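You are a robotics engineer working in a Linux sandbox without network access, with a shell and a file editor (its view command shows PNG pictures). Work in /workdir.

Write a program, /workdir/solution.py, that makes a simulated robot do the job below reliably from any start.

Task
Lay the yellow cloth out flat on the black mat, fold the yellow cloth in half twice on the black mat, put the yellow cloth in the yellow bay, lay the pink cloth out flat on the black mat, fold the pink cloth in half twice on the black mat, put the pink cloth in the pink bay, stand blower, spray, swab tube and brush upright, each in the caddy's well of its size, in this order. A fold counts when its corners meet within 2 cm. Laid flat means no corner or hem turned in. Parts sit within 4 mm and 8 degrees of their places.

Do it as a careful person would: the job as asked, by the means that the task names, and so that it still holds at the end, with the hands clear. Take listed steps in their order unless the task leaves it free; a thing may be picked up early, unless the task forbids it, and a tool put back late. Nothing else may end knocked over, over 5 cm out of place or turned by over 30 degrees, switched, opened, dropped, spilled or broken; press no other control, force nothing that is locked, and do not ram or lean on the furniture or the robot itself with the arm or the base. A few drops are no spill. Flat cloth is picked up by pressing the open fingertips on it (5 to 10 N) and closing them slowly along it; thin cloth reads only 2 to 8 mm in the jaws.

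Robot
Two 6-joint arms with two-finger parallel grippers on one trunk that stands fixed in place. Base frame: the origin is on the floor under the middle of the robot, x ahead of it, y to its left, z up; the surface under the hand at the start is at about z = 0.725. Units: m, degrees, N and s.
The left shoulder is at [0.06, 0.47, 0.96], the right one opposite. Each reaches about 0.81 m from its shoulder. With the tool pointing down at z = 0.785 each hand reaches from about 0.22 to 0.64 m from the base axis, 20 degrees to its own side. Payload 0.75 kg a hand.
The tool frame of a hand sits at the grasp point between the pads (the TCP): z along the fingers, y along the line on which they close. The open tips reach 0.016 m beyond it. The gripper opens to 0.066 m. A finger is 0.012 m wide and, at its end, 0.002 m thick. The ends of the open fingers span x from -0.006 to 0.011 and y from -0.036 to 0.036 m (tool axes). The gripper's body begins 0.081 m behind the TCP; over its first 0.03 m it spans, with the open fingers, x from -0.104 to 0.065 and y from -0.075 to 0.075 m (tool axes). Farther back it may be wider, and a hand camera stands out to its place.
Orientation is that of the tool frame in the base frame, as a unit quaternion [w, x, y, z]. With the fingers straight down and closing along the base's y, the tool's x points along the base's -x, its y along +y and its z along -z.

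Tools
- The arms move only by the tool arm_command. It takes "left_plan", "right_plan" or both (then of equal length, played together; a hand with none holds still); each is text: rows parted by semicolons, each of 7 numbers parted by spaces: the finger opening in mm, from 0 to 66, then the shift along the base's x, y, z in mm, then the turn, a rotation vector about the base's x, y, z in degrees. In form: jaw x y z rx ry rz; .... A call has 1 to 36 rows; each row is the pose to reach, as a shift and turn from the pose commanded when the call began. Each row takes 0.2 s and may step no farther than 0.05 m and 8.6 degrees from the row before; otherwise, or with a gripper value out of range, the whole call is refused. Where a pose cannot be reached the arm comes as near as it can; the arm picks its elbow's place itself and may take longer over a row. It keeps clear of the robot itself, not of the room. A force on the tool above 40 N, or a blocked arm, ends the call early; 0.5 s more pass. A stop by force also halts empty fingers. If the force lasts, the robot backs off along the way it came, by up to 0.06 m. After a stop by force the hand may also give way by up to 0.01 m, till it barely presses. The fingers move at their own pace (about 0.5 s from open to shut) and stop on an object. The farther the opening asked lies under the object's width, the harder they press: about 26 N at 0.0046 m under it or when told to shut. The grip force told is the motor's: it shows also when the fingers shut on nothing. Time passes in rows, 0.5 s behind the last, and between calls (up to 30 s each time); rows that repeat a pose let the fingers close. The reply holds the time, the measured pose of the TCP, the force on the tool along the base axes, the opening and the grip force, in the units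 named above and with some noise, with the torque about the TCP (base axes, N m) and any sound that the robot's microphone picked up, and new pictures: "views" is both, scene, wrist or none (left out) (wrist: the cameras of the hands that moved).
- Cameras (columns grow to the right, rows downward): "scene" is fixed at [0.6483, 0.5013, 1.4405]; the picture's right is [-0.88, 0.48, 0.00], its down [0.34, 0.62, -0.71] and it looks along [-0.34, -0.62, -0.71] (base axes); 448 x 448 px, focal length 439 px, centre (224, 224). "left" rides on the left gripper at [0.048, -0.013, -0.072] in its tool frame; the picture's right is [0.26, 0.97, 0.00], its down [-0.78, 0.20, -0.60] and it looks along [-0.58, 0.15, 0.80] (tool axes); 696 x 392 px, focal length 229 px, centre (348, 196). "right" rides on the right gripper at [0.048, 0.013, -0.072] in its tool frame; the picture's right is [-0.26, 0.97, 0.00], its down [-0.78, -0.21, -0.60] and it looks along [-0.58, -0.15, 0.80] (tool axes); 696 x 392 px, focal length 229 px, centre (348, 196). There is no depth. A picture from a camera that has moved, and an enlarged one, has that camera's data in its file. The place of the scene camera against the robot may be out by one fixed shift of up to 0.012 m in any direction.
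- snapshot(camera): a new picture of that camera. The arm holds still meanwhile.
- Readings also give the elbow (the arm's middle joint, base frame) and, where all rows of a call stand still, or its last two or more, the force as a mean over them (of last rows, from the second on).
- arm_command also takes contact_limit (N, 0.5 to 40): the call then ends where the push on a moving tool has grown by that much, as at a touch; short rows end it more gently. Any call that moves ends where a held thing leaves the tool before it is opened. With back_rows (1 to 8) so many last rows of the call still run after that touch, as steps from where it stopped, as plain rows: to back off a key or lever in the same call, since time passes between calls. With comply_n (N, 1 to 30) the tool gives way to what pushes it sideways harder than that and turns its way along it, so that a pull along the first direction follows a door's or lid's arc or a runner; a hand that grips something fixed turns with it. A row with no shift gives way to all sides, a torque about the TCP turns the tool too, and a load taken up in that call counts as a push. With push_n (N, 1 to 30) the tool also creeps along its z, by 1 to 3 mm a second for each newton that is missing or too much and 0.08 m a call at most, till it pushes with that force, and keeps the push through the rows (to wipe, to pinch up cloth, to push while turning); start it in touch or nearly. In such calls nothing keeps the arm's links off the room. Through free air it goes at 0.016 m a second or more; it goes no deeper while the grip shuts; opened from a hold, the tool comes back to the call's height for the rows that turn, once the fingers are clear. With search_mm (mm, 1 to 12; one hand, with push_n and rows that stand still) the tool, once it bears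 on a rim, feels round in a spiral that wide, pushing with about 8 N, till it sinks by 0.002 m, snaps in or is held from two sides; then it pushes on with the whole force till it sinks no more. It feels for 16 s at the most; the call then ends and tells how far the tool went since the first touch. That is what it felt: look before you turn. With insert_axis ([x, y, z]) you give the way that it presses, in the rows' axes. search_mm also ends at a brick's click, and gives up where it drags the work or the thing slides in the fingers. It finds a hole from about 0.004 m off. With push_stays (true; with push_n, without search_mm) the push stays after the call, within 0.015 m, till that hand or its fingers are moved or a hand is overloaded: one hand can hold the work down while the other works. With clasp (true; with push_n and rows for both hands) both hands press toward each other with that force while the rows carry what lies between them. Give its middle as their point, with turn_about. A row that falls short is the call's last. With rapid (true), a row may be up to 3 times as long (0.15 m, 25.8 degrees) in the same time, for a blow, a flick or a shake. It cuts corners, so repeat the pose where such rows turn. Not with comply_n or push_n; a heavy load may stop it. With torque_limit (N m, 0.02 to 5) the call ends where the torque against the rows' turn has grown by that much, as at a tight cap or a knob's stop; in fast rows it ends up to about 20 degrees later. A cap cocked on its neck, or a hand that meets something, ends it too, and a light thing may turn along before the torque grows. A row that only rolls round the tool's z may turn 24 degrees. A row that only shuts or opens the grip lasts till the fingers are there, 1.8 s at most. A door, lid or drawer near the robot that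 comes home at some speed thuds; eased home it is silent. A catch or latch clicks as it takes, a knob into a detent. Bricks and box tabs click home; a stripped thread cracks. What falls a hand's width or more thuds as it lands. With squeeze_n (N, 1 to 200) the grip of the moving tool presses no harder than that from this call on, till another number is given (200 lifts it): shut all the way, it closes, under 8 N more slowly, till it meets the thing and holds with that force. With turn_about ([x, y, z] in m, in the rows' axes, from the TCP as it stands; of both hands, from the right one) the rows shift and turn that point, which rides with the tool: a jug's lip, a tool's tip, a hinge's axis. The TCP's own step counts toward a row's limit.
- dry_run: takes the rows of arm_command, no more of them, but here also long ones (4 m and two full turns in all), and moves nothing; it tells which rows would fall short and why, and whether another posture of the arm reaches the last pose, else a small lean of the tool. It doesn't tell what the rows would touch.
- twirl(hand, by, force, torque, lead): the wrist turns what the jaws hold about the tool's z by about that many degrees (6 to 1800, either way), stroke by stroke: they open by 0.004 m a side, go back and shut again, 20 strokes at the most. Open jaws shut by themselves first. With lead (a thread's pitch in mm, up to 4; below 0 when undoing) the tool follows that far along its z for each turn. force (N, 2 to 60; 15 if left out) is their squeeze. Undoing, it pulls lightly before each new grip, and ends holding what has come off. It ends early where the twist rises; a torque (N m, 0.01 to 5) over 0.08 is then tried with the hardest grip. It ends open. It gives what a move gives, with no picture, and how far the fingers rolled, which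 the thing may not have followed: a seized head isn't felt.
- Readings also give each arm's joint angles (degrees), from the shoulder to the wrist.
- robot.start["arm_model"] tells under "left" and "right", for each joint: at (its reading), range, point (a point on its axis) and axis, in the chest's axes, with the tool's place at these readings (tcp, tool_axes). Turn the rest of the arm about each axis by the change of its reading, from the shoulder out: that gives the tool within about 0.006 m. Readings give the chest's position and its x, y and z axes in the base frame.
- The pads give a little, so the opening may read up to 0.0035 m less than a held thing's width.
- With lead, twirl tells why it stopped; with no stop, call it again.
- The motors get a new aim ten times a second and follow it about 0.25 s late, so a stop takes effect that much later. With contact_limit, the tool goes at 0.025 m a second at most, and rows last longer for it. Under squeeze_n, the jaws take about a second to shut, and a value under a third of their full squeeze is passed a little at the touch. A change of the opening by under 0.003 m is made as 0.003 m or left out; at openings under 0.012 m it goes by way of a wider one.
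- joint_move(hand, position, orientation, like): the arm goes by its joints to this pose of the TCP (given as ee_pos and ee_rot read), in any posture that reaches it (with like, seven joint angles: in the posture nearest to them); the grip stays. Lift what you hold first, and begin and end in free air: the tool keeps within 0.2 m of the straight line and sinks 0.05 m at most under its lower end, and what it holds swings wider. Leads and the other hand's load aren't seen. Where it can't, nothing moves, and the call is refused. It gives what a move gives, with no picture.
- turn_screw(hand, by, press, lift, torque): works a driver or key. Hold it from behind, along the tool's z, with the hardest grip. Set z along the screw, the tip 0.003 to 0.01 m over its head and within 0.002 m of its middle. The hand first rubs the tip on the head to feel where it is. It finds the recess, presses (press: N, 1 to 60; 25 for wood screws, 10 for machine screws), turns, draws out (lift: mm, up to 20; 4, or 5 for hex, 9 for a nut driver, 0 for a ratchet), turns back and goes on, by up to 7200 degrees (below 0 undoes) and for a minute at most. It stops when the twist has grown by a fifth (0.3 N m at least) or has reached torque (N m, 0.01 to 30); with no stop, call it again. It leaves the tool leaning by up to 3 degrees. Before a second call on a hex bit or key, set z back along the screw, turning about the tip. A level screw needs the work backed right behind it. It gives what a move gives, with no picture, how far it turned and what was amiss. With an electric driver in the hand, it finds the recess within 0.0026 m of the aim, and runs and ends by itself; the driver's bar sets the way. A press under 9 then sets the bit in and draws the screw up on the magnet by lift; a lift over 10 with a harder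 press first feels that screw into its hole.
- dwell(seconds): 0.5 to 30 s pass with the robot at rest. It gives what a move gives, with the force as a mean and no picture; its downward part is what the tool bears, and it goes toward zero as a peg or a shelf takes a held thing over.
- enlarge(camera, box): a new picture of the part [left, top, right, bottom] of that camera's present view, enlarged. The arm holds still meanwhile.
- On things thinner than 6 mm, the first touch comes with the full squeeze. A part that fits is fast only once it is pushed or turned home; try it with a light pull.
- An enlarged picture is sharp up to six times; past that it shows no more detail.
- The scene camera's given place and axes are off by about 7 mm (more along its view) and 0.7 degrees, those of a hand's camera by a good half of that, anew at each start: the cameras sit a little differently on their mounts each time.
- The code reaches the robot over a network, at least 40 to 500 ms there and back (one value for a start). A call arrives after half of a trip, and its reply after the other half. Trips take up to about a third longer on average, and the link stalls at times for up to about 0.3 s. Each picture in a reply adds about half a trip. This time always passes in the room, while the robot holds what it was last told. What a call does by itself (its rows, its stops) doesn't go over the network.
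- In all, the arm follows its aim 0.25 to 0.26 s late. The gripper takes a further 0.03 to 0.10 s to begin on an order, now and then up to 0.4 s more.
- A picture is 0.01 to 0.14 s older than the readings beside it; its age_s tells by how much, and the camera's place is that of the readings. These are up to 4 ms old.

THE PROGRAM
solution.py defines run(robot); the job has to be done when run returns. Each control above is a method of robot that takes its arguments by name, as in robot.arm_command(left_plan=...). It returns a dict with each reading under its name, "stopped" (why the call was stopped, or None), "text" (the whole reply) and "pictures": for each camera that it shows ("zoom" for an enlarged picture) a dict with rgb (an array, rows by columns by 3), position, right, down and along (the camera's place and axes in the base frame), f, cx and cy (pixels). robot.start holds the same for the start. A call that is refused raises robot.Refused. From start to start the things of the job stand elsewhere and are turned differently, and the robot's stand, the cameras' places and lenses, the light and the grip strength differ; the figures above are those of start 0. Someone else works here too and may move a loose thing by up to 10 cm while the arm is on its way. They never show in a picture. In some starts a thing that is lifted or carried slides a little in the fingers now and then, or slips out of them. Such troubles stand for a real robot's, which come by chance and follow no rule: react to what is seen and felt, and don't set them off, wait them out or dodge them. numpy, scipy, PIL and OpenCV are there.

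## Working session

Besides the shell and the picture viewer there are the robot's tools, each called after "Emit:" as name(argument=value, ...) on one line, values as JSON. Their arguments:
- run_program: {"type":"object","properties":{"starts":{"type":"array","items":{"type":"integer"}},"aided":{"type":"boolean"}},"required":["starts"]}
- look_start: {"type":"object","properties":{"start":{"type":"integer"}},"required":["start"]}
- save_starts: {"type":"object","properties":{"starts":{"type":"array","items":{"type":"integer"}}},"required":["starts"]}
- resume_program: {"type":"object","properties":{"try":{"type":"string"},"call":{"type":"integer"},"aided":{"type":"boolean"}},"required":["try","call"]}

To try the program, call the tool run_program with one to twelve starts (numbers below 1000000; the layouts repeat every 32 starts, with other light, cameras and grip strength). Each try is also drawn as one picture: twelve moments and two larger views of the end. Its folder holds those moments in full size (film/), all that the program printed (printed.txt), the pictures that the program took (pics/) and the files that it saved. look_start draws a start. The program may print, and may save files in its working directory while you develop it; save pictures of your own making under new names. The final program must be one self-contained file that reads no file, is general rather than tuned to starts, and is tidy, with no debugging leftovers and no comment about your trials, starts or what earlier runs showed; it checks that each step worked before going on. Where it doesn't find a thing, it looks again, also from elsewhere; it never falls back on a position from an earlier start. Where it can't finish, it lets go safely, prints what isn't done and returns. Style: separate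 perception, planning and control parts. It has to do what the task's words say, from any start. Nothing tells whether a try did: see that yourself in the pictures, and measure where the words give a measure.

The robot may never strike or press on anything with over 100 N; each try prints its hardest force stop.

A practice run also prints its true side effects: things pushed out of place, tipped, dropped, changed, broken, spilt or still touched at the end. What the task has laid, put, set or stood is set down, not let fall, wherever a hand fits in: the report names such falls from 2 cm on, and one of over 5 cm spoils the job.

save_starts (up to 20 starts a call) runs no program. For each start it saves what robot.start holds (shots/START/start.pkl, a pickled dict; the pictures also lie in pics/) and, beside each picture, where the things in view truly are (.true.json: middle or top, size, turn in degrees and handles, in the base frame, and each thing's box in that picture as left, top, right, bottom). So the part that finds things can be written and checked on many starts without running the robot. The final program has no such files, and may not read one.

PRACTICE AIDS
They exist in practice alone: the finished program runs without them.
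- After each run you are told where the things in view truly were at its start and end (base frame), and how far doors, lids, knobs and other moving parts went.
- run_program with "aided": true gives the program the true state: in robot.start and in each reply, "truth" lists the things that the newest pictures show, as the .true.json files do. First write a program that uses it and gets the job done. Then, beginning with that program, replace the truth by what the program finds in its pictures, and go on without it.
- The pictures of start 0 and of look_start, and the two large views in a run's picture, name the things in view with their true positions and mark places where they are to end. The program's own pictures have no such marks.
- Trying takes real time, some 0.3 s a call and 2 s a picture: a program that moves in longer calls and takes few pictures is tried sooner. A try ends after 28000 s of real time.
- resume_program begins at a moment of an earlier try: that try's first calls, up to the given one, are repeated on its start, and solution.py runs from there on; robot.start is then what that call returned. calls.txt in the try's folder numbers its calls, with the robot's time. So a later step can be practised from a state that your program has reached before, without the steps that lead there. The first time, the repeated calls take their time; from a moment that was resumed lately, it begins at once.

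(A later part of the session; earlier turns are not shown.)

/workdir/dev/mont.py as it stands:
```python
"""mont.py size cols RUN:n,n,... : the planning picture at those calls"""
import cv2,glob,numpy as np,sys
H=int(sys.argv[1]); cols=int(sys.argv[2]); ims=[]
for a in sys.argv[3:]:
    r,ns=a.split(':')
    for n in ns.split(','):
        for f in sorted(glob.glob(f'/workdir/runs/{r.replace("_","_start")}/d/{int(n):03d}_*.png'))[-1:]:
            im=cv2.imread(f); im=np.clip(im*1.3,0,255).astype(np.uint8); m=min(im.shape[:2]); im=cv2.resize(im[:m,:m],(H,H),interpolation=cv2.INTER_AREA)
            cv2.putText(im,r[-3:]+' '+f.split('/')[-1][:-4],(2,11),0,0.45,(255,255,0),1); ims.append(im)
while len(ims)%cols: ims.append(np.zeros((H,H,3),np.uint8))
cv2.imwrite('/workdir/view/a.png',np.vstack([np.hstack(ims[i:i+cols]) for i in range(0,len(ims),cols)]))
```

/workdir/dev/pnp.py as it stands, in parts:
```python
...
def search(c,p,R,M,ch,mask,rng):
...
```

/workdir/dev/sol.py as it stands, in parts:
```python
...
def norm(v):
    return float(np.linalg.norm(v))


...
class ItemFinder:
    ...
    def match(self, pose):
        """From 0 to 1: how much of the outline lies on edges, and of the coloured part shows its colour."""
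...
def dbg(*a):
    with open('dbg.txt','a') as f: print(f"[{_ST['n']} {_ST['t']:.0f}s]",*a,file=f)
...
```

View /workdir/view/a.png

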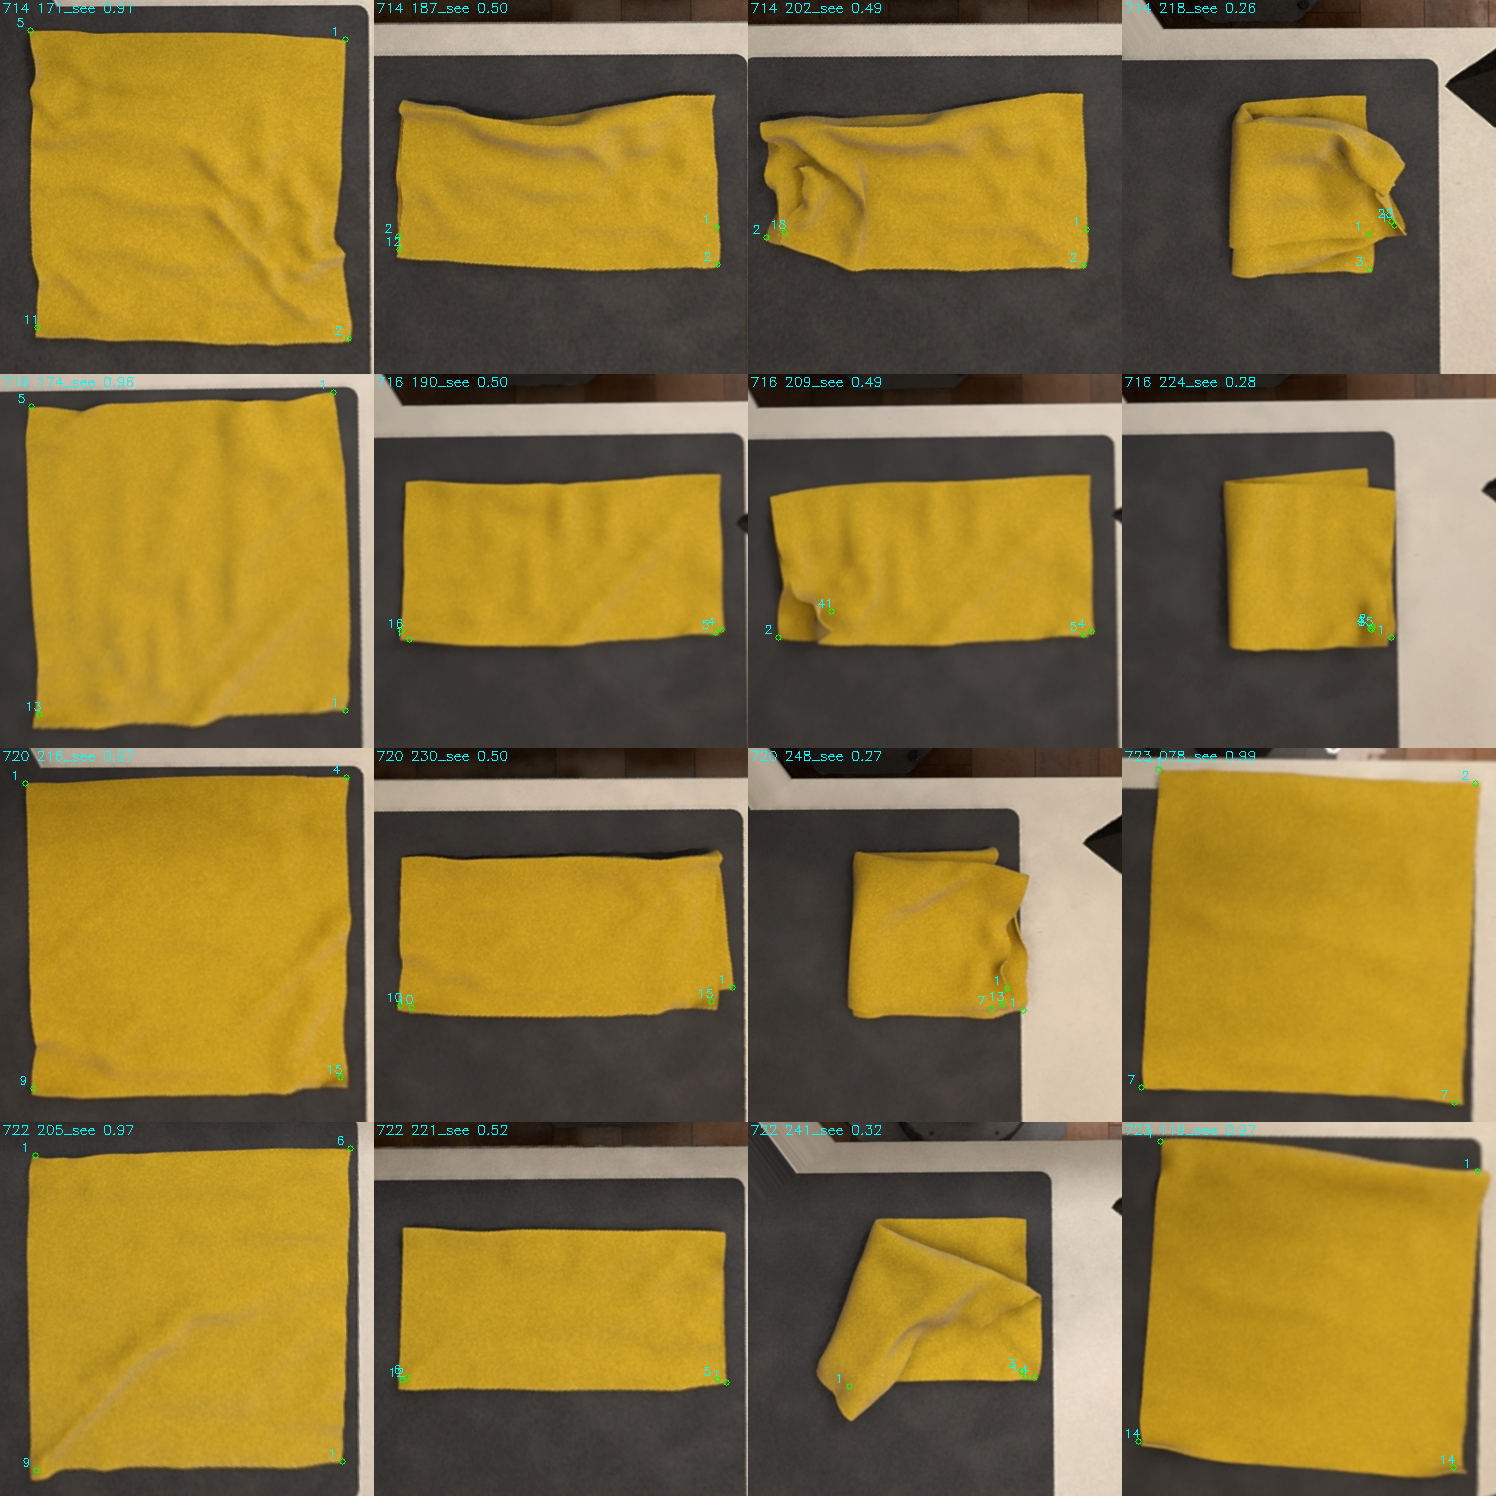

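```bash
cd /workdir; python3 dev/crop.py 0.8 4 075_start712/d/179_see 075_start712/d/202_see 075_start715/d/250_see 075_start715/d/271_see 075_start718/d/257_see 075_start718/d/278_see 075_start720/d/154_see 075_start720/d/175_see 075_start721/d/202_see 075_start721/d/223_see 075_start722/d/172_see 075_start722/d/193_see 075_start723/d/213_see 075_start723/d/229_see 075_start713/d/236_see 075_start713/d/256_see
```

```text
(no output)
```

View /workdir/view/a.png

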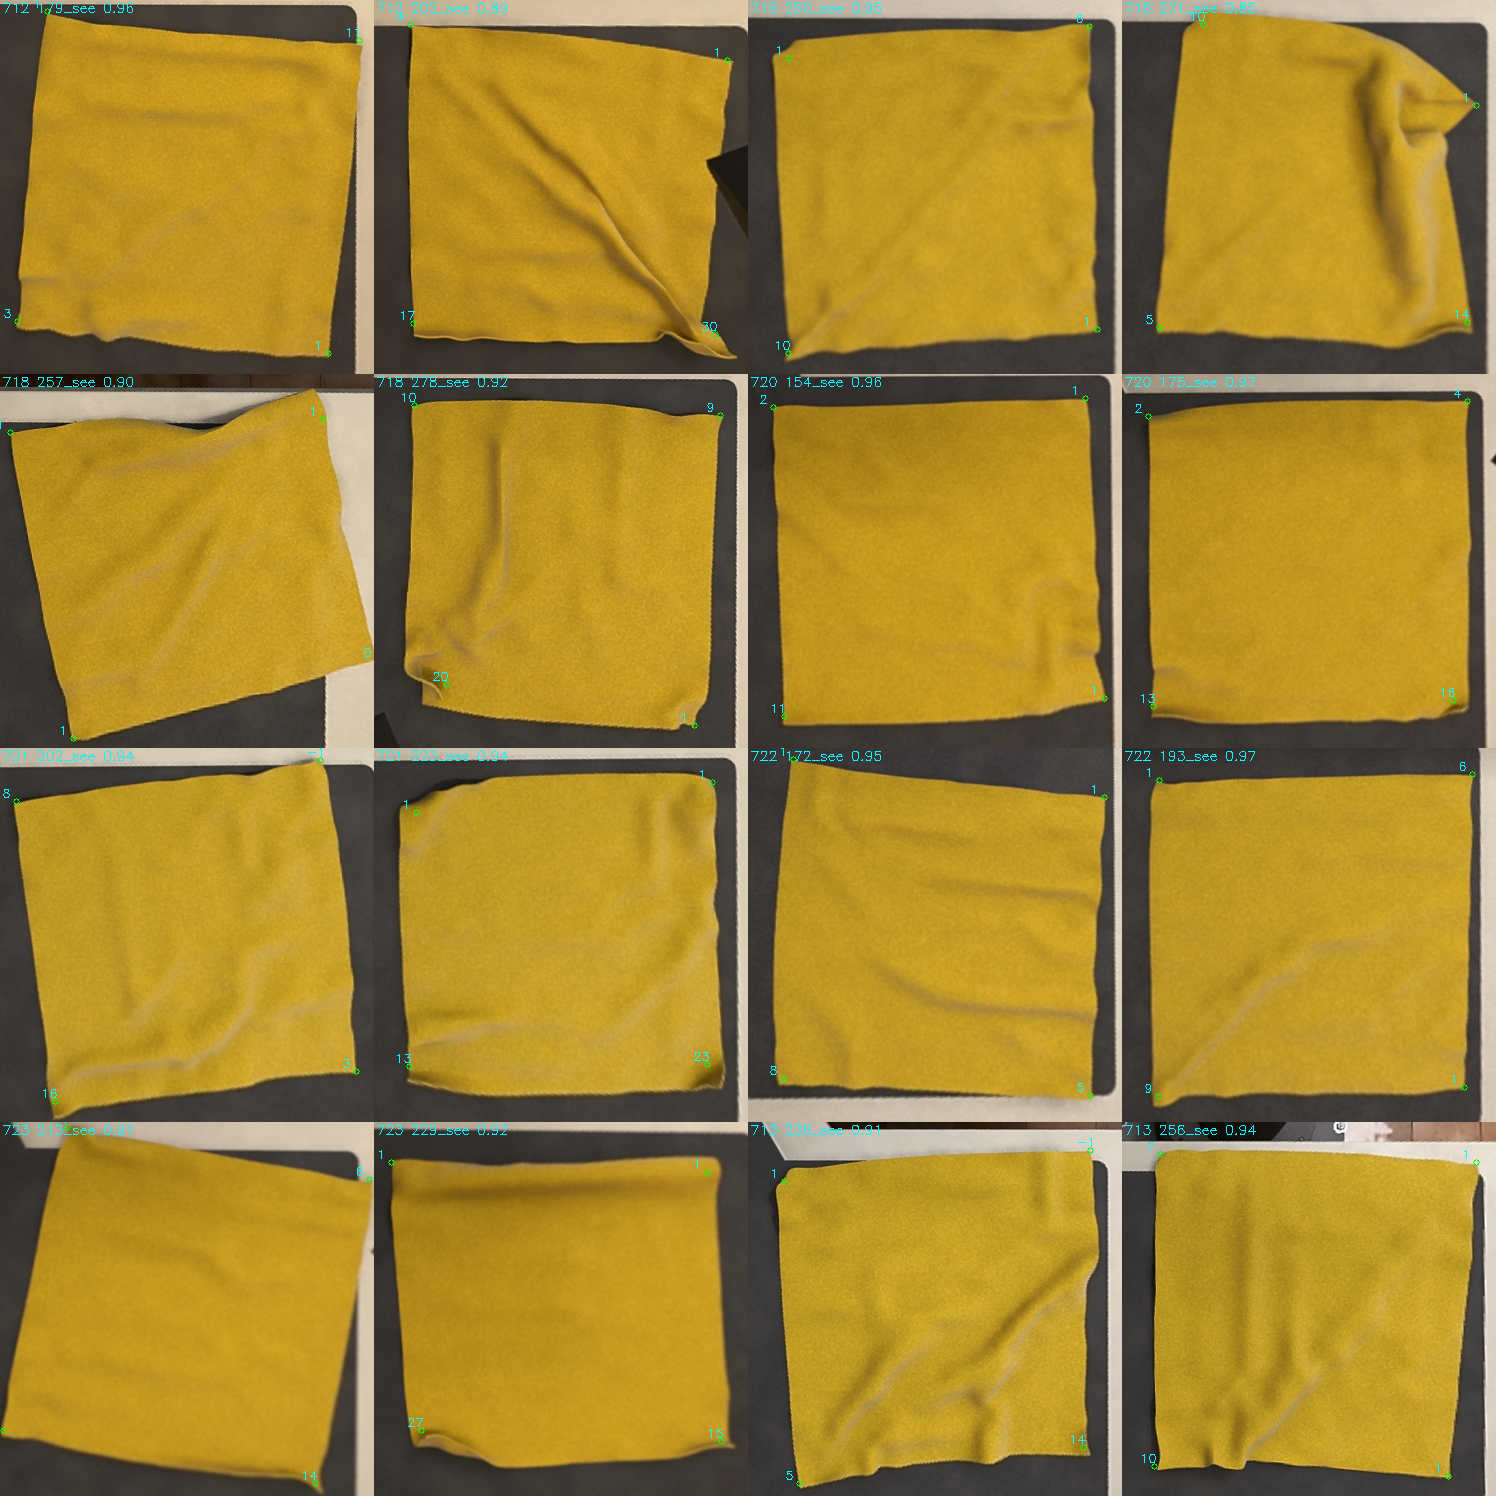

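```bash
cd /workdir; cat > dev/t40.py <<'E'
import glob,re,numpy as np,sys
for r in sorted(set(f.split('/')[-1][:3] for f in glob.glob('/workdir/runs/*'))):
    out=[]
    for f in sorted(glob.glob(f'/workdir/runs/{r}_*/dbg.txt')):
        o=[]
        for l in open(f):
            m=re.search(r'REL (\[\[.*\]\]) max (\d+) \[([\d.]+), ([-\d.]+)',l)
            if m:
                c=np.array([[0,0,0]]+eval(m.group(1))); xy=max(np.linalg.norm((a-b)[:2]) for a in c for b in c)
                o.append(('b' if float(m.group(4))<-0.3 else '')+'%d/%s'%(xy,m.group(2)))
        if o: out.append(','.join(o))
    if out: print(r,' | '.join(out))
E
python3 dev/t40.py
```

```text
043 11/15,b11/16
050 b145/150,15/20,b16/17 | b127/130,b59/60 | 18/20,b20/21,16/16,b16/20 | 8/14,b17/20,b118/122 | 31/32,b23/24,b178/179 | b124/125,b135/138 | 27/28,b16/21,b109/115
057 24/29,b29/33,b120/122 | 22/26,b12/15,28/30,b35/39 | b153/155,13/17,b15/19 | b153/155,23/24,b17/19 | 18/18,b11/15,31/31,b43/44 | b168/173,b138/142 | b148/150,b158/161
065 27/27,b40/42,b54/58 | 24/25,b16/21 | 9/20,b8/22,10/33,b16/35 | 11/20,b13/21 | 36/45,b27/42,48/54,b51/53
069 21/22,b17/17
071 32/34,b24/25,6/9,b15/15 | 50/50,b39/39 | 9/20,b18/21 | b25/26,34/35,b29/33 | 15/17,b13/14,57/59,b52/52
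075 42/49,b32/37 | 18/38,b21/38 | 26/27,b28/31 | b122/126
```

```bash
cd /workdir; cat > dev/t41.py <<'E'
import glob,re,numpy as np,sys
out=[]
for f in sorted(glob.glob('/workdir/runs/075*/dbg.txt')):
    last=None
    for l in open(f):
        m=re.match(r'\[(\d+) (\d+)s\] (pressed|ironed) (.*)',l)
        if m:
            d=eval(m.group(4))
            if m.group(3)=='ironed':
                h=list(d)[0]; a,b=np.array(last[h][0]),np.array(d[h][0])
                out.append((h,np.linalg.norm((b-a)[:2]),b[2]-a[2],last[h][1][2],d[h][1][2],a[2],d[h][2],*(b-a)[:2]))
            last=d
for h in('left','right'):
    a=np.array([o[1:] for o in out if o[0]==h]); print(h,len(a)); print(np.percentile(a,[5,25,50,75,95],axis=0).round(1))
E
python3 dev/t41.py; sed -n 1,91p src/c_planning.py; grep -n "def tool_axes" -A12 src/a_geometry.py; grep -n "def tip_pose" -A6 src/a_geometry.py; sed -n 1,40p src/a_geometry.py
```

```text
left 37
[[ 17.    0.    5.7   4.3 728.8  65.9 -20.2  -7.2]
 [ 21.    1.    5.9   5.3 731.   65.9   8.   -1. ]
 [ 22.8   1.    6.2   6.  732.   65.9  19.    6. ]
 [ 24.3   1.    6.7   7.  733.   66.   24.   15. ]
 [ 27.9   1.    7.5   7.8 734.   66.1  27.2  23.2]]
right 106
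[[ 1.84e+01  0.00e+00  5.80e+00  3.50e+00  7.27e+02  6.59e+01 -2.20e+01
  -2.20e+01]
 [ 2.16e+01  1.00e+00  6.20e+00  5.80e+00  7.29e+02  6.59e+01 -1.80e+01
  -1.70e+01]
 [ 2.44e+01  1.00e+00  6.90e+00  6.80e+00  7.29e+02  6.59e+01  1.00e+00
  -5.00e-01]
 [ 2.84e+01  1.00e+00  7.40e+00  7.70e+00  7.31e+02  6.60e+01  2.30e+01
   1.00e+01]
 [ 3.07e+01  2.00e+00  7.90e+00  9.20e+00  7.33e+02  6.61e+01  2.88e+01
   2.45e+01]]


# --------------------------------------------------------------------------------------
# Planning: poses from which to look
# --------------------------------------------------------------------------------------
REST = {"left": Pose(np.array([0.37, 0.49, 1.04]), tool_axes(0)), "right": Pose(np.array([0.37, -0.53, 1.04]), tool_axes(0))}


def radial(arm, place):
    """Heading from the arm's shoulder to a place."""
    return heading(np.asarray(place)[:2] - arm.shoulder[:2])


def within_reach(arm, pose):
    """The pose, drawn toward the shoulder and away from the trunk as far as it takes to reach it."""
    for _ in range(40):
        if arm.off_trunk(pose) < 0:
            pose = pose.shifted([0.005, 0.0, 0.0])
        elif arm.inverse(pose)[1] < 0.015:
            pose = pose.shifted(at_height(-0.01 * direction(radial(arm, pose.p)), 0.0))
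        else:
            break
    return pose


def joint_path(arm, start, end, count=8):
    """Poses on the way on which the joints turn evenly, never lower than its ends."""
    start, end = within_reach(arm, start), within_reach(arm, end)
    first, last = arm.inverse(start)[0], arm.inverse(end)[0]
    poses = [arm.forward(first + share * (last - first)) for share in np.linspace(0, 1, count)]
    return [pose.shifted(max(0.0, min(start.tip[2], end.tip[2]) - pose.tip[2]) * UP) for pose in poses]


def hands_gap(one, other):
    """The least distance between two hands at these poses."""
    apart = np.linalg.norm(one.apply(HAND_BALLS[:, :3])[:, None] - other.apply(HAND_BALLS[:, :3]), axis=2)
    return float((apart - HAND_BALLS[:, 3] - HAND_BALLS[:, 3:]).min())


def in_turns(paths):
    """Two hands' paths as stages: together, or one after the other if they would come too near."""
    if len(paths) < 2:
        return [paths]
    left, right = (paths[hand] for hand in HANDS)
    choices = [(zip(left, right), [paths]),
               ([(pose, right[0]) for pose in left] + [(left[-1], pose) for pose in right], [{"left": left}, {"right": right}]),
               ([(left[0], pose) for pose in right] + [(pose, right[-1]) for pose in left], [{"right": right}, {"left": left}])]
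    return max(choices, key=lambda choice: min(0.06, *(hands_gap(*pair) for pair in choice[0])))[1]


def room_to_turn(poses):
    """Shifts that take two hands so far apart that each can turn freely."""
    across = at_height(poses["left"].p - poses["right"].p, 0.0)
    shift = max(0.0, 0.34 - norm(across)) / 2 * unit(across)
    return {"left": shift, "right": -shift}


def calibration_poses(arm, target):
    """Poses that show the target with the arm's joints at well varied angles."""
    outward = radial(arm, target)
    table = [(0, 5, 0, 0.32), (40, 22, 90, 0.30), (-10, 25, 40, 0.20), (-50, 25, -30, 0.27), (-35, 25, -90, 0.31),
             (5, 22, -100, 0.21), (50, 12, -160, 0.27), (15, 28, 0, 0.33), (-30, 10, 150, 0.24)]
    poses = []
    for yaw, lean, toward, distance in table:
        axes = tool_axes(outward + yaw, lean, outward + toward)
        poses.append(within_reach(arm, Pose(at_height(target, TABLE_Z) - distance * axes[:, 2], axes)))
    return poses


def viewing_pose(arm, sample, points, heights=(0.48, 0.42, 0.36, 0.30)):
    """The pose whose camera sees most of the points past the open fingers, and most
    squarely from above. `sample` is any view of that camera with open fingers."""
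    free, camera = sample.free(8), sample.calibration.camera_in_tool(sample.camera)
    free[:6] = free[-6:] = free[:, :6] = free[:, -6:] = False
    middle, size = points.mean(axis=0), np.array(free.shape[::-1]) - 1
    outward, found = radial(arm, middle), []
    sights = [np.append((np.array([column, row]) - sample.centre) / sample.f, 1.0)
              for column in (250, 300, 350, 400, 450) for row in (60, 90, 120, 160)]
    for yaw, lean in itertools.product(range(-60, 61, 20), range(-10, 41, 10)):
        axes = tool_axes(outward + yaw, lean, outward)
        for sight, height in itertools.product(sights, heights):
            ray = unit(axes @ camera.R @ sight)
            if ray[2] < -0.6:
                eye = Pose(middle + ray * height / ray[2], axes @ camera.R)
                columns, rows = np.clip(sample.project(points, eye)[0], 0, size).astype(int).T
                merit = 4 * free[rows, columns].mean() - np.arccos(-ray[2]) - 0.001 * abs(yaw) - 0.2 * height
                found.append((merit, eye))
    for _, eye in sorted(found, key=lambda entry: -entry[0]):
        if arm.reaches(eye @ camera.inverse()):
            return eye @ camera.inverse()
    raise Unfinished("no pose was found from which to look")
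92:def tool_axes(yaw, lean=0.0, lean_toward=None):
93-    """Fingers down, the camera looking toward heading `yaw`, the fingers closing across
94-    it; the tips then lean by `lean` degrees toward that heading or another one."""
95-    toward = yaw if lean_toward is None else lean_toward
96-    return about_z(toward) @ about_y(-lean) @ about_z(yaw - toward) @ about_y(180)
97-
98-
99-@dataclass
100-class Pose:
101-    p: np.ndarray
102-    R: np.ndarray
103-
104-    def __matmul__(self, other):
128:def tip_pose(tip, axes):
129-    """The tool pose that puts the fingertips at `tip`."""
130-    return Pose(np.asarray(tip, float) - TIP_REACH * axes[:, 2], axes)
131-
132-
133-def flat_pose(x, y, yaw):
134-    """A frame that lies in the table's plane (yaw in radians)."""
"""Lays out, folds and stows two cloths, then stands four tools in the caddy's wells.

Parts: geometry and kinematics, perception, planning, control, and the job itself.
All places are in the base frame (m), corrected by a calibration that the program
makes at the start from the outlines of the mat and the bays.
"""
import itertools
import re
from dataclasses import dataclass, field, replace

import cv2
import numpy as np
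from scipy import ndimage
from scipy.optimize import least_squares
from scipy.spatial.transform import Rotation

HANDS = ("left", "right")

# Sizes of the things of the job.
TABLE_Z = 0.725
MAT_Z = 0.727
MAT_SIZE = np.array([0.3085, 0.3285])
CLOTH_Z = 0.729
BAY_Z = 0.7295
BAY_PITCH = 0.168
BAY_FRAME_INSIDE = 0.135
CADDY_BOX = np.array([[-0.17, -0.138], [0.17, 0.086]])
CADDY_TOP = 0.753
CLOTH_SIDE = 0.254

# Sizes of the gripper.
TIP_REACH = 0.016
FULL_OPEN = 66.0
# The hand as balls (x, y, z in the tool frame, radius).
HAND_BALLS = np.array([(0, 0, -0.01, 0.03), (0, -0.025, -0.055, 0.03), (0, 0.025, -0.055, 0.03), (0, -0.05, -0.1, 0.035),
                       (0, 0.05, -0.1, 0.035), (-0.075, 0, -0.105, 0.038), (-0.03, 0, -0.11, 0.04), (0.04, 0, -0.09, 0.03),
                       (0, 0, -0.15, 0.045), (0, 0, -0.21, 0.045)])


# --------------------------------------------------------------------------------------
```

```bash
cd /workdir; sed -n '/\[172 /,/\[262 /p' runs/075_start722/dbg.txt | cut -c1-250
```

```text
[172 300s] see yellow area 1.00 open 0.95 top 0.739
[172 300s] OFF iron nr2( -2,  6, 0) fr3(  5, 11, 7) fl0(  2,  0, 4) nl1(  0,  0, 0) [258 258 241 257]
[172 300s] lacks []
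[172 300s] worst 11.4
[172 300s] spread merit [1.19, 1.6] hem_spread
[172 300s] spread {'left': 'yaw -94 lean 4', 'right': 'yaw 81 lean 13'}
[182 316s] pressed {'left': ([326, -11, 727], [-1.8, 4.9, 8.4], 36.1), 'right': ([301, -222, 733], [-2.3, -5.4, 9.5], 36.0)}
[183 318s] closing error {'left': ([-10.6, -8.2, 0.1], [18.0, -1.2, -1.3]), 'right': ([-3.7, 6.9, 5.0], [17.8, -2.9, -1.3])}
[183 318s] shut {'left': ([334, -20, 727], [-3.5, 4.6, 7.9], 2.0), 'right': ([315, -218, 732], [-4.5, -2.0, 10.5], 2.2)}
[184 320s] lifted {'left': ([336, -15, 740], [0.2, -2.2, -1.6], 2.0), 'right': ([319, -219, 756], [0.1, 0.8, -1.8], 2.0)}
[185 322s] taut neat True {'left': ([361, 91, 1028], [-0.4, -0.4, -1.2], 2.0), 'right': ([366, -100, 1022], [-2.1, -2.7, -0.2], 1.9)}
[187 325s] level {'left': ([252, -28, 1025], [-0.3, 3.0, -0.2], 2.0), 'right': ([254, -223, 1026], [1.5, 1.2, 0.5], 2.0)}
[188 329s] laid {'left': ([504, -21, 742], [-0.4, -0.2, 1.0], 2.0), 'right': ([509, -225, 737], [-2.4, -0.9, 1.9], 2.0)}
[193 338s] see yellow area 1.01 open 0.97 top 0.737
[193 338s] quad [252.1, 251.3, 256.1, 259.4] dent bulge blunt skew margin [1.4, 7.9, 5.6, 10.7, 7.0] [5.6, 0.3, 4.8, 3.7]
[193 338s] OFF iron nr3( -1,  8, 0) fr2(  0,  5, 8) fl1(  4,  1, 0) nl0(  1,  0, 5) [252 251 256 259]
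[193 338s] lacks [(0, 8.4)]
[193 338s] quad [252.1, 251.3, 256.1, 259.4] dent bulge blunt skew margin [1.4, 7.9, 5.6, 10.7, 7.0] [5.6, 0.3, 4.8, 3.7]
[201 352s] pressed {'right': ([305, -219, 731], [-2.6, -2.0, 9.0], 7.2)}
[202 354s] ironed {'right': ([287, -236, 731], [2.2, 3.7, 5.6], 66.0)}
[205 361s] see yellow area 1.01 open 0.97 top 0.738
[205 361s] OFF iron nr3( -1,  6, 0) fr2(  0,  5, 8) fl1(  4,  1, 0) nl0(  1,  0, 5) [251 252 256 259]
[205 361s] lacks []
[205 361s] worst 7.0
[205 361s] fold1 {'left': 'yaw -91 lean 4', 'right': 'yaw 91 lean 12'}
[213 374s] pressed {'left': ([396, -15, 728], [-3.2, 4.0, 6.7], 40.1), 'right': ([404, -223, 732], [-1.7, -2.2, 9.3], 40.2)}
[214 382s] closing error {'left': ([2.3, -4.3, 0.7], [0.0, 0.0, 0.0]), 'right': ([3.2, 4.3, 4.8], [0.0, 0.0, 0.0])}
[214 382s] shut {'left': ([396, -18, 728], [-2.4, 2.5, 6.1], 2.8), 'right': ([404, -222, 732], [-1.5, -1.3, 5.5], 2.8)}
[216 388s] laid {'left': ([295, -26, 742], [-1.3, 3.7, 1.6], 2.8), 'right': ([296, -231, 746], [0.8, 1.3, 0.2], 2.8)}
[221 397s] see yellow area 0.52 open 0.52 top 0.742
[221 397s] PAIRS [[3, -4, 6], [-2, -7, 4]]
[221 397s] strip [129.2, 262.5, 128.8, 256.7] dent bulge blunt skew margin [1.1, 1.9, 5.6, 1.8, 16.1]
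[221 397s] OFF strip fr2(  7,  4,11) fr3( 10,  8, 5) fl0(  6,  0, 0) fl1(  8,  6, 4) [129 262 129 257]
[231 412s] pressed {'right': ([351, -244, 731], [-3.0, -0.4, 9.5], 41.8)}
[232 414s] closing error {'right': ([3.8, -9.4, 3.2], [0.6, 18.0, -2.0])}
[232 414s] shut {'right': ([356, -234, 730], [-4.7, -7.2, 18.2], 8.5)}
[234 415s] lift2 opening 42.0 bare 40.0 width 8.3
[237 421s] laid {'right': ([357, -22, 741], [0.1, -0.5, -0.8], 8.3)}
[241 432s] see yellow area 0.32 open 0.32 top 0.765
[241 432s] PAIRS [[-4, -3, 2], [1, 7, 3]]
[241 432s] packet [136.9, 180.4, 132.0, 129.0] dent bulge blunt skew margin [9.0, 26.9, 13.2, 8.4, 7.2]
[241 432s] OFF packet fr3(  0, 19, 0) fl0(  2, 19, 0) fl1(  6, 22, 2) fl2(  1, 12, 3) [137 180 132 129]
[249 444s] pressed {'right': ([354, -135, 734], [-3.5, -3.4, 7.2], 42.4)}
[250 446s] closing error {'right': ([4.4, -3.1, 3.6], [2.0, 9.8, -4.4])}
[250 446s] shut {'right': ([360, -128, 731], [-2.3, -3.5, 8.2], 2.4)}
[252 453s] laid {'right': ([348, -461, 751], [-2.1, 1.1, 1.3], 2.4)}
[256 459s] REL [[-40, 116, 27], [-44, 114, 27], [-40, 114, 29]] max 126 [0.332, -0.411, 0.737] 0.761
[260 464s] see pink area 0.27 open 0.27 top 0.764
[260 464s] quad [167.8, 108.0, 144.5, 122.8] dent bulge blunt skew margin [14.4, 12.5, 26.1, 26.5, -270.0] [26.1, 0.6, 1.0, 25.7]
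[260 464s] drag {'left': 'yaw -69 lean 5'}
[270 479s] pressed {'left': ([297, 219, 726], [-2.5, 3.4, 7.6], 41.8)}
[271 481s] closing error {'left': ([-2.8, -6.9, 0.6], [16.8, 6.6, -2.0])}
[271 481s] shut {'left': ([311, 218, 726], [-3.8, 1.6, 7.0], 2.4)}
[272 482s] lifted {'left': ([313, 221, 748], [1.2, -1.3, -2.3], 2.4)}
[278 499s] see pink area 0.50 open 0.47 top 0.763
[278 499s] quad [171.4, 324.9, 80.9, 241.4] dent bulge blunt skew margin [15.4, 12.0, 23.7, 43.8, -205.9] [14.4, 23.7, 19.9, 11.1]
[278 499s] spread merit [0.56, 1.43] hem_spread
[278 499s] spread {'left': 'yaw -92 lean 4', 'right': 'yaw 60 lean 4'}
[286 512s] pressed {'left': ([461, 205, 724], [-4.3, 2.6, 9.0], 35.6), 'right': ([405, -56, 730], [-1.9, -4.0, 7.3], 35.8)}
[287 514s] closing error {'left': ([12.9, 0.7, -1.5], [-18.0, 0.7, -1.3]), 'right': ([16.4, -2.9, 3.6], [-15.5, 9.1, -1.3])}
[287 514s] shut {'left': ([456, 207, 723], [7.9, -2.5, 7.3], 1.6), 'right': ([403, -53, 731], [3.6, -1.2, 11.1], 1.8)}
[288 515s] lifted {'left': ([445, 210, 741], [3.4, -2.3, -0.8], 1.4), 'right': ([388, -49, 744], [3.2, 1.4, -0.8], 1.7)}
[289 518s] taut neat True {'left': ([367, 132, 1028], [-0.4, 0.7, -1.1], 1.4), 'right': ([362, -125, 1031], [-0.6, 0.1, -0.7], 1.7)}
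[292 522s] level {'left': ([250, -1, 1026], [-1.9, 4.3, -1.1], 1.4), 'right': ([257, -248, 1026], [0.4, -0.3, 1.8], 1.7)}
[293 526s] laid {'left': ([506, 8, 738], [0.3, -1.1, -1.2], 1.4), 'right': ([508, -248, 736], [-3.5, -2.5, 1.0], 1.7)}
[298 535s] see pink area 0.53 open 0.48 top 0.765
[298 535s] quad [155.5, 304.3, 239.8, 73.1] dent bulge blunt skew margin [24.3, 32.5, 28.8, 85.6, -12.6] [28.8, 0.4, 1.3, 4.4]
[298 535s] spread merit [0.15, 1.53] rough_spread
[298 535s] spread {'left': 'yaw -76 lean 21', 'right': 'yaw 40 lean 5'}
[306 549s] pressed {'left': ([504, -3, 731], [-4.9, 6.4, 7.6], 41.6), 'right': ([375, -157, 731], [-2.8, -2.5, 9.6], 41.5)}
[307 551s] closing error {'left': ([-10.0, -13.6, 1.6], [17.5, 4.2, -2.0]), 'right': ([-6.6, 11.9, 3.0], [11.6, -13.8, -2.0])}
[307 551s] shut {'left': ([510, -10, 729], [-6.3, 4.3, 6.1], 1.8), 'right': ([382, -159, 730], [-3.8, 1.8, 11.7], 2.2)}
[308 552s] lifted {'left': ([511, -3, 739], [1.8, -3.7, -1.5], 1.8), 'right': ([387, -170, 749], [1.9, 2.1, -1.5], 1.7)}
[310 557s] tauten [230.7, 212.3, 9.4] 12.8
[311 558s] tauten [252.7, 216.7, 4.4] 25.0
[311 558s] taut neat False {'left': ([356, 106, 1034], [2.3, -12.2, 0.3], 1.7), 'right': ([356, -111, 1026], [3.2, 12.8, 1.7], 1.7)}
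[313 564s] laid {'left': ([603, 101, 755], [-0.1, 0.0, 0.2], 1.7), 'right': ([602, -103, 743], [-0.2, 0.2, 0.7], 1.6)}
[315 567s] UNFINISHED time
[315 567s] real time 1109 cpu 26
```

```bash
cd /workdir; cat > dev/t42.py <<'E'
import glob,re,numpy as np,sys
out=[];err={'left':[],'right':[]}
SH={'left':np.array([.06,.47]),'right':np.array([.06,-.47])}
for f in sorted(glob.glob('/workdir/runs/'+sys.argv[1]+'*/dbg.txt')):
    o=[]
    for l in open(f):
        m=re.search(r'see (\w+) area ([\d.]+) open ([\d.]+)',l)
        if m and float(m.group(3))>0.85: o.append(float(m.group(2))-float(m.group(3)))
        m=re.search(r'closing error (.*)',l)
        if m: ce=eval(m.group(1))
        m=re.search(r'\] shut (.*)',l)
        if m:
            for h,(p,F,w) in eval(m.group(1)).items():
                r=np.array(p[:2])/1000-SH[h]; R=np.linalg.norm(r); r/=R; e,d=np.array(ce[h][0][:2]),np.array(ce[h][1][:2])
                err[h].append([*e,*d,*r,R,np.linalg.norm(d)])
    if o: print(f.split('/')[-2],np.round([np.mean(o),np.std(o)],3),len(o))
for h,a in err.items():
    a=np.array(a); u=a[:,2:4]/np.maximum(a[:,7:8],1e-6)*(a[:,7:8]>1); r=a[:,4:6]
    ur=(u*r).sum(1,keepdims=True)*r
    A=np.stack([ur.ravel(),(u-ur).ravel(),r.ravel(),(r*(a[:,6:7]-.5)*10).ravel(),np.stack([-r[:,1],r[:,0]],1).ravel()],1); x=np.linalg.lstsq(A,a[:,:2].ravel(),rcond=None)[0]
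    print(h,len(a),'lag radial, lag tangential, slide, slide per 0.1 m, tangential',x.round(1),'res',(a[:,:2].ravel()-A@x).std().round(1))
E
python3 dev/t42.py 075
```

```text
075_start712 [0.046 0.02 ] 7
075_start713 [0.032 0.004] 9
075_start714 [0.06  0.008] 7
075_start715 [0.038 0.007] 5
075_start716 [0.05 0.  ] 2
075_start717 [0.032 0.004] 4
075_start718 [0.029 0.008] 10
075_start719 [0.044 0.007] 8
075_start720 [0.042 0.004] 6
075_start721 [0.041 0.015] 7
075_start722 [0.045 0.005] 6
075_start723 [0.043 0.01 ] 12
left 84 lag radial, lag tangential, slide, slide per 0.1 m, tangential [ -6.6 -12.1   4.3   1.3  -0.8] res 3.2
right 89 lag radial, lag tangential, slide, slide per 0.1 m, tangential [ -4.2 -13.4   3.7   1.7   0.6] res 3.0
```

```bash
cd /workdir; grep -n "approach\|\.touch\|\.press(\|\.stroke\|put_back\|\.take(" src/*.py | cut -c1-170; cat dev/ed.py; cat src/e_job3.py
```

```text
src/d_control.py:179:    def approach(self, grasps):
src/d_control.py:196:        if not self.approach(grasps) or self.follow({h: g.pose.shifted(0.002 * UP) for h, g in grasps.items()}, speed=0.05, pause=2):
src/d_control.py:198:        self.press({hand: grasp.force for hand, grasp in grasps.items()})
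src/d_control.py:210:    def put_back(self, grasps):
src/d_control.py:213:        self.press({hand: 4.0 for hand in grasps})
src/d_control.py:215:            self.stroke({hand: replace(grasp, opening=0.0, drift=-grasp.drift)}, grasp.opening, (0.2, 0.4, 0.6, 0.8, 1.0, 1.0))
src/d_control.py:220:        if not self.touch(grasps):
src/d_control.py:222:        if self.stroke(grasps, 0.0, (0.18, 0.36, 0.54, 0.7, 1.0, 1.0)):
src/e_job2.py:72:                if self.rig.touch({hand: stroke}):
src/e_job2.py:73:                    self.rig.stroke({hand: stroke}, FULL_OPEN, [*np.linspace(0.125, 1, 8), 1.0])
src/e_job2.py:110:        if len(rig.take(grasps)) == len(grasps):
src/e_job2.py:134:        if not self.take({hand: plan.grasp}, {hand: plan.handle}):
src/e_job2.py:161:        if not self.take(plan.grasps, plan.handles):
src/e_job2.py:203:        if len(rig.take(grasps)) < 2:
src/e_job2.py:226:        if not rig.take({hand: grasp}):
src/e_job2.py:236:        rig.put_back({hand: grasp})
src/e_job2.py:271:        if grasp is None or not rig.take({hand: grasp}):
src/e_job3.py:176:    def put_back(self, item, hold, path):
src/e_job3.py:204:            in_tool = holds and self.take(item, holds[0])
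src/e_job3.py:214:                self.put_back(item, holds[0], path)
P='/workdir/src/c_planning2.py'; C='/workdir/src/d_control.py'; J='/workdir/src/e_job2.py'; B='/workdir/src/b_perception2.py'; A='/workdir/src/a_geometry.py'
def sub(f,a,b,n=1):
    s=open(f).read(); assert s.count(a)>=1,(f,a); open(f,'w').write(s.replace(a,b,n))
def cut(f,a,b,new=''):
    s=open(f).read(); i=s.index(a); j=s.index(b,i); open(f,'w').write(s[:i]+new+s[j:])


# --------------------------------------------------------------------------------------
# The job: the cleaning tools
# --------------------------------------------------------------------------------------
class ItemJob:
    """Stands the tools in their wells with the right hand, going by that hand's camera."""

    HAND = "right"
    SPOTS = [(-0.13, -0.17), (0.03, -0.17), (0.19, -0.14)]
    FARTHER_SPOTS = [(-0.05, -0.26), (0.12, -0.26), (0.2, 0.02), (0.08, 0.03), (-0.1, 0.03), (-0.1, 0.22), (0.1, 0.22)]

    def __init__(self, rig):
        self.rig, self.arm = rig, rig.kinematics[self.HAND]
        self.standing, self.seated, self.well = {}, [], None

    @property
    def loose(self):
        return [item for item in ITEMS if item not in self.seated]

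    def others(self, item):
        return {other: pose for other, pose in self.standing.items() if other is not item}

    def survey(self, wanted):
        """Looks for all the items that are not yet in their wells. Gives whether the wanted one
        and its well were found."""
        rig, caddy = self.rig, self.rig.calibration.place("caddy")
        items, wells = {}, []
        for count, spot in enumerate(self.SPOTS + self.FARTHER_SPOTS):
            if count >= len(self.SPOTS) and len(items) == len(self.loose) and wells:
                break
            rig.face(self.HAND, caddy.apply([*spot, 0.0])[:2], 0.1, (0.3, 0.34))
            view = rig.look(self.HAND)
            dsave("items", (view, dict(_ST["truth"])))  #dbg
            for item in self.loose:
                pose, match = ItemFinder(view, item).standing()
                merit = match - norm(pose.p[:2] - view.pose.p[:2]) if match > 0.6 else -1.0
                if merit > items.get(item, (-1.0,))[0]:
                    items[item] = (merit, pose)
            well, clearness = find_well(view, wanted, caddy.apply([wanted.well_x, WELL_ROW, 0.0]), 0.12)
            wells += [(clearness, well)] * (clearness > 0.42)
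        self.standing.update({item: pose for item, (_, pose) in items.items()})
        self.well = max(wells, key=lambda entry: entry[0])[1] if wells else None
        dbg("survey", count, {i.name: (round(m, 2), item_error(rig, i, p)) for i, (m, p) in items.items()}, [(round(c, 2), mm(w - caddy.apply([wanted.well_x, WELL_ROW, 0.0])[:2])) for c, w in wells])  #dbg
        return wanted in items and bool(wells)

    def close_view(self, item, *poses):
        """An enlarged view that shows the item at these poses."""
        points = np.concatenate([pose.apply(item.circles(8)).reshape(-1, 3) for pose in poses])
        return self.rig.look_at(self.HAND, np.concatenate([points + shift for shift in 0.008 * np.concatenate([np.eye(3), -np.eye(3)])]))

    def reach_for(self, item):
        """Brings the open fingers round the item, looking on the way whether all still stands
        where it stood. Gives the holds for taking it up and setting it down, or None."""
        rig, hand = self.rig, self.HAND
        holds = plan_holds(self.arm, item, self.standing[item].p, self.well, self.others(item))
        if holds is None:
            raise Unfinished(f"the {item.name} is out of reach")
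        dbg("holds", item.name, [(round(h.yaw), h.lean, round(h.opening)) for h in holds])  #dbg
        hover = holds[0].at(self.standing[item].p).shifted(0.075 * UP)
        if rig.travel({hand: hover}, over=ITEM_TOP + 0.025, jaws={hand: holds[0].opening}, pause=2):
            return None
        view = rig.look(hand)
        pose, match = ItemFinder(view, item).standing_near(self.standing[item].p, 0.012)
        seen = {other: ItemFinder(view, other).standing() for other in self.loose if other is not item}
        dimg("hover", outlined(view, item, pose)); dsave("hover", (view, self.standing[item], dict(_ST["truth"])))  #dbg
        dbg("hover", round(match, 2), mm(pose.p - self.standing[item].p), {i.name: (round(f, 2), p and item_error(rig, i, p)) for i, (p, f) in seen.items()})  #dbg
        if match < 0.6 or any(sure > 0.75 and (other not in self.standing or norm(place.p - self.standing[other].p) > 0.015)
                               for other, (place, sure) in seen.items()):
            return None
        self.standing[item] = pose
        rig.follow({hand: holds[0].at(pose.p).shifted(0.075 * UP)}, pause=1)
        rig.settle([hand], 0.002, 2)
        if rig.follow({hand: holds[0].at(pose.p)}, speed=0.08, pause=1):
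            return None
        rig.settle([hand], 0.0015, 3)
        return holds

    def take(self, item, hold):
        """Shuts the fingers on the item. Gives its pose in the tool's frame, or None."""
        rig, hand = self.rig, self.HAND
        for _ in range(2):
            view = self.close_view(item, self.standing[item])
            pose, match = ItemFinder(view, item).standing_near(self.standing[item].p, 0.006)
            off = hold.at(pose.p).p - rig.pose(hand).p
            dimg("round", outlined(view, item, pose)); dsave("round", (view, self.standing[item], dict(_ST["truth"])))  #dbg
            dbg("round", round(match, 2), mm(off), item_error(rig, item, pose))  #dbg
            if match < 0.5 or norm(off) > 0.012:
                return None
            self.standing[item] = pose
            if norm(off[:2]) < 0.0025:
                break
            rig.follow({hand: hold.at(pose.p)}, pause=1)
            rig.settle([hand], 0.0015, 2)
        in_tool = rig.pose(hand).inverse() @ pose
        rig.grip({hand: 2000 * item.radii.max() + 4}, rows=2)
        rig.grip({hand: 0.0}, squeeze_n=item.squeeze)
        rig.grip({hand: 0.0}, rows=2)
        state(rig, [hand], "shut")  #dbg
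        in_tool.p[1] -= in_tool.apply(item.grip_height * UP)[1]
        return in_tool if self.holds(item) else None

    def holds(self, item):
        return abs(self.rig.width(self.HAND) - 2 * item.radii.max() + 0.002) < 0.007

    def sight(self, item, in_tool):
        """Looks past the held item at its well. Gives the item's pose in the tool's frame, or None."""
        tool = self.rig.pose(self.HAND)
        view = self.close_view(item, tool @ in_tool, upright(self.well, CADDY_TOP - 0.01))
        pose, match = ItemFinder(view, item).held_near(tool @ in_tool, tool)
        well, clearness = find_well(view, item, self.well, 0.012, view.free(2) & ~Figure(view, item, pose).mask(view.rgb.shape, margin=2))
        dimg("over", outlined(view, item, pose, well)); dsave("over", (view, tool @ in_tool, self.well, dict(_ST["truth"])))  #dbg
        dbg("over", "match %.2f clear %.2f" % (match, clearness), "slid", mm(pose.p - (tool @ in_tool).p), "tilt", np.round(57.3 * pose.R[:2, 2], 1), "well", mm(well - self.well), "off", mm(pose.p - at_height(well, CADDY_TOP)), item_truth(item))  #dbg
        if match < 0.72:
            return None
        self.well = well if clearness > 0.13 else self.well
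        return tool.inverse() @ pose

    def pose_for(self, in_tool, foot):
        """The tool's pose that has the held item stand at a place, set upright if it leans much."""
        held = self.rig.pose(self.HAND) @ in_tool
        lean = np.cross(held.R[:, 2], UP)
        return Pose(foot, turn(lean * (norm(lean) > np.radians(4))) @ held.R) @ in_tool.inverse()

    def home_in(self, in_tool):
        """Brings the item's foot just over the well's rim. Each try comes the same way, so that
        the joints' friction holds the hand back alike and can be trimmed away."""
        rig, hand = self.rig, self.HAND
        goal = self.pose_for(in_tool, at_height(self.well, CADDY_TOP + 0.005))
        for _ in range(5):
            rig.follow({hand: [run_up(self.arm, goal), goal]}, speed=0.04, pause=2)
            miss = (goal @ in_tool).p - (rig.pose(hand) @ in_tool).p
            dbg("home", mm(miss), np.round(57.3 * rig.miss(hand)[3:], 1))  #dbg
            if norm(miss[:2]) < 0.0008 and abs(miss[2]) < 0.003:
                break
            rig.trim[hand][:3] += 0.85 * miss

    def lower(self, in_tool):
        """Lowers the aligned item into its well. Gives whether it went in."""
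        rig, hand = self.rig, self.HAND
        foot = (rig.pose(hand) @ in_tool).p[2]
        depth = min(foot - WELL_FLOOR, rig.pose(hand).tip[2] - CADDY_TOP - 0.003)
        entry = foot - CADDY_TOP + 0.008
        for step, slack in ((entry, 0.004), (depth - entry, 0.008)):
            stop = rig.shift({hand: -step * UP}, speed=0.03, pause=2)
            dbg("lower", mm(step), "miss", mm(rig.miss(hand)[:3]), rig.force(hand).round(1), mm(rig.width(hand)))  #dbg
            if stop or rig.miss(hand)[2] < -slack:
                return False
        return True

    def insert(self, item, in_tool):
        """Sights, aligns and lowers the item, which hangs over its well. Gives whether it went in."""
        rig, hand = self.rig, self.HAND
        for attempt in range(4):
            if attempt:
                aside = at_height(0.012 * direction(120 * attempt), 0.0)
                rig.shift({hand: (SIGHTING_HEIGHT - (rig.aim[hand] @ in_tool).p[2]) * UP}, speed=0.05)
                rig.shift({hand: at_height(self.well - (rig.aim[hand] @ in_tool).p[:2], 0.0) + aside}, speed=0.05, pause=2)
            if not self.holds(item):
                return False
            seen = self.sight(item, in_tool)
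            if seen:
                in_tool = seen
                self.home_in(in_tool)
                dbg("homed", item_truth(item))  #dbg
                if self.lower(in_tool) and self.holds(item):
                    return True
        return False

    def release(self, opening):
        rig, hand = self.rig, self.HAND
        rig.grip({hand: min(1000 * rig.width(hand), FULL_OPEN)})
        rig.grip({hand: max(opening, rig.jaw[hand])}, rows=3)
        rig.follow({hand: within_reach(self.arm, rig.aim[hand].shifted(0.075 * UP))}, speed=0.08, pause=1)

    def put_back(self, item, hold, path):
        """Takes the item back the way it came and sets it down where it stood."""
        rig, hand = self.rig, self.HAND
        dbg("PUT BACK")  #dbg
        if self.holds(item):
            rig.shift({hand: max(0.0, path[-1].p[2] - rig.aim[hand].p[2]) * UP}, speed=0.05)
            rig.follow({hand: path[::-1]}, speed=0.12)
            rig.follow({hand: hold.at(self.standing[item].p)}, speed=0.05, pause=1, contact_limit=12)
        self.release(hold.opening)

    def is_seated(self, item):
        """Whether the item stands on the floor of its well."""
        top = item.above(CADDY_TOP - WELL_FLOOR)
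        for attempt in range(2):
            if attempt:
                self.rig.face(self.HAND, self.well, 0.05, (0.24, 0.28))
            view = self.close_view(item, upright(self.well, WELL_FLOOR))
            (pose, match), (_, on_rim) = (ItemFinder(view, top).standing_near(self.well, 0.004, z) for z in (WELL_FLOOR, CADDY_TOP))
            dimg("seated", outlined(view, top, pose)); dsave("seated", (view, self.well, dict(_ST["truth"])))  #dbg
            dbg("seated", round(match, 2), round(on_rim, 2), mm(pose.p[:2] - self.well), item_truth(item))  #dbg
            if match > max(0.55, on_rim):
                return True
        return False

    def stand(self, item):
        rig, hand = self.rig, self.HAND
        for _ in range(6):
            holds = self.survey(item) and self.reach_for(item)
            in_tool = holds and self.take(item, holds[0])
            path = in_tool and carrying_path(self.arm, *holds, self.standing[item].p, at_height(self.well, 0.0), self.others(item))
            if not path:
                dbg("NOT TAKEN")  #dbg
                self.release(holds[0].opening if holds else 0.0)
                continue
            rig.follow({hand: path[:1]}, speed=0.08)
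            stop = rig.follow({hand: path[1:]}, speed=0.12, pause=2)
            state(rig, [hand], "carried %s at %.3f" % (stop, path[0].p[2] - item.grip_height))  #dbg
            if stop or not self.insert(item, in_tool):
                self.put_back(item, holds[0], path)
                continue
            self.release(holds[1].opening)
            if self.is_seated(item):
                self.seated.append(item)
                self.standing[item] = upright(self.well, WELL_FLOOR)
                return
        raise Unfinished(f"the {item.name} could not be stood in its well")
```

```bash
cd /workdir; python3 dev/mont.py 330 6 075_714:196,211 075_716:203,217 075_720:241 075_722:234; ls runs/075_start716/d | grep lift; cat dev/t32.py
```

```text
203_lift2.pkl
203_lift2.png
217_lift2.pkl
217_lift2.png
import cv2,glob,re,numpy as np,sys
ims=[]
for d in sorted(glob.glob('/workdir/runs/'+sys.argv[1]+'*')):
    for l in open(d+'/dbg.txt'):
        m=re.match(r'\[(\d+) .*SAMPLE (\d) side (\d).* w (\S+) .*bare (\S+)',l)
        if m:
            f=glob.glob(d+'/d/%03d_lift*.png'%int(m.group(1)))[0]; im=cv2.resize(cv2.imread(f),(240,180),interpolation=cv2.INTER_AREA)
            cv2.putText(im,'v%s s%s w%s b%s'%m.groups()[1:],(2,14),0,0.5,(255,255,0),1); ims.append((m.group(2),im))
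ims=[i for _,i in sorted(ims,key=lambda x:x[0])]
while len(ims)%6: ims.append(ims[0]*0)
cv2.imwrite('/workdir/view/a.png',np.vstack([np.hstack(ims[i:i+6]) for i in range(0,len(ims),6)]))
```

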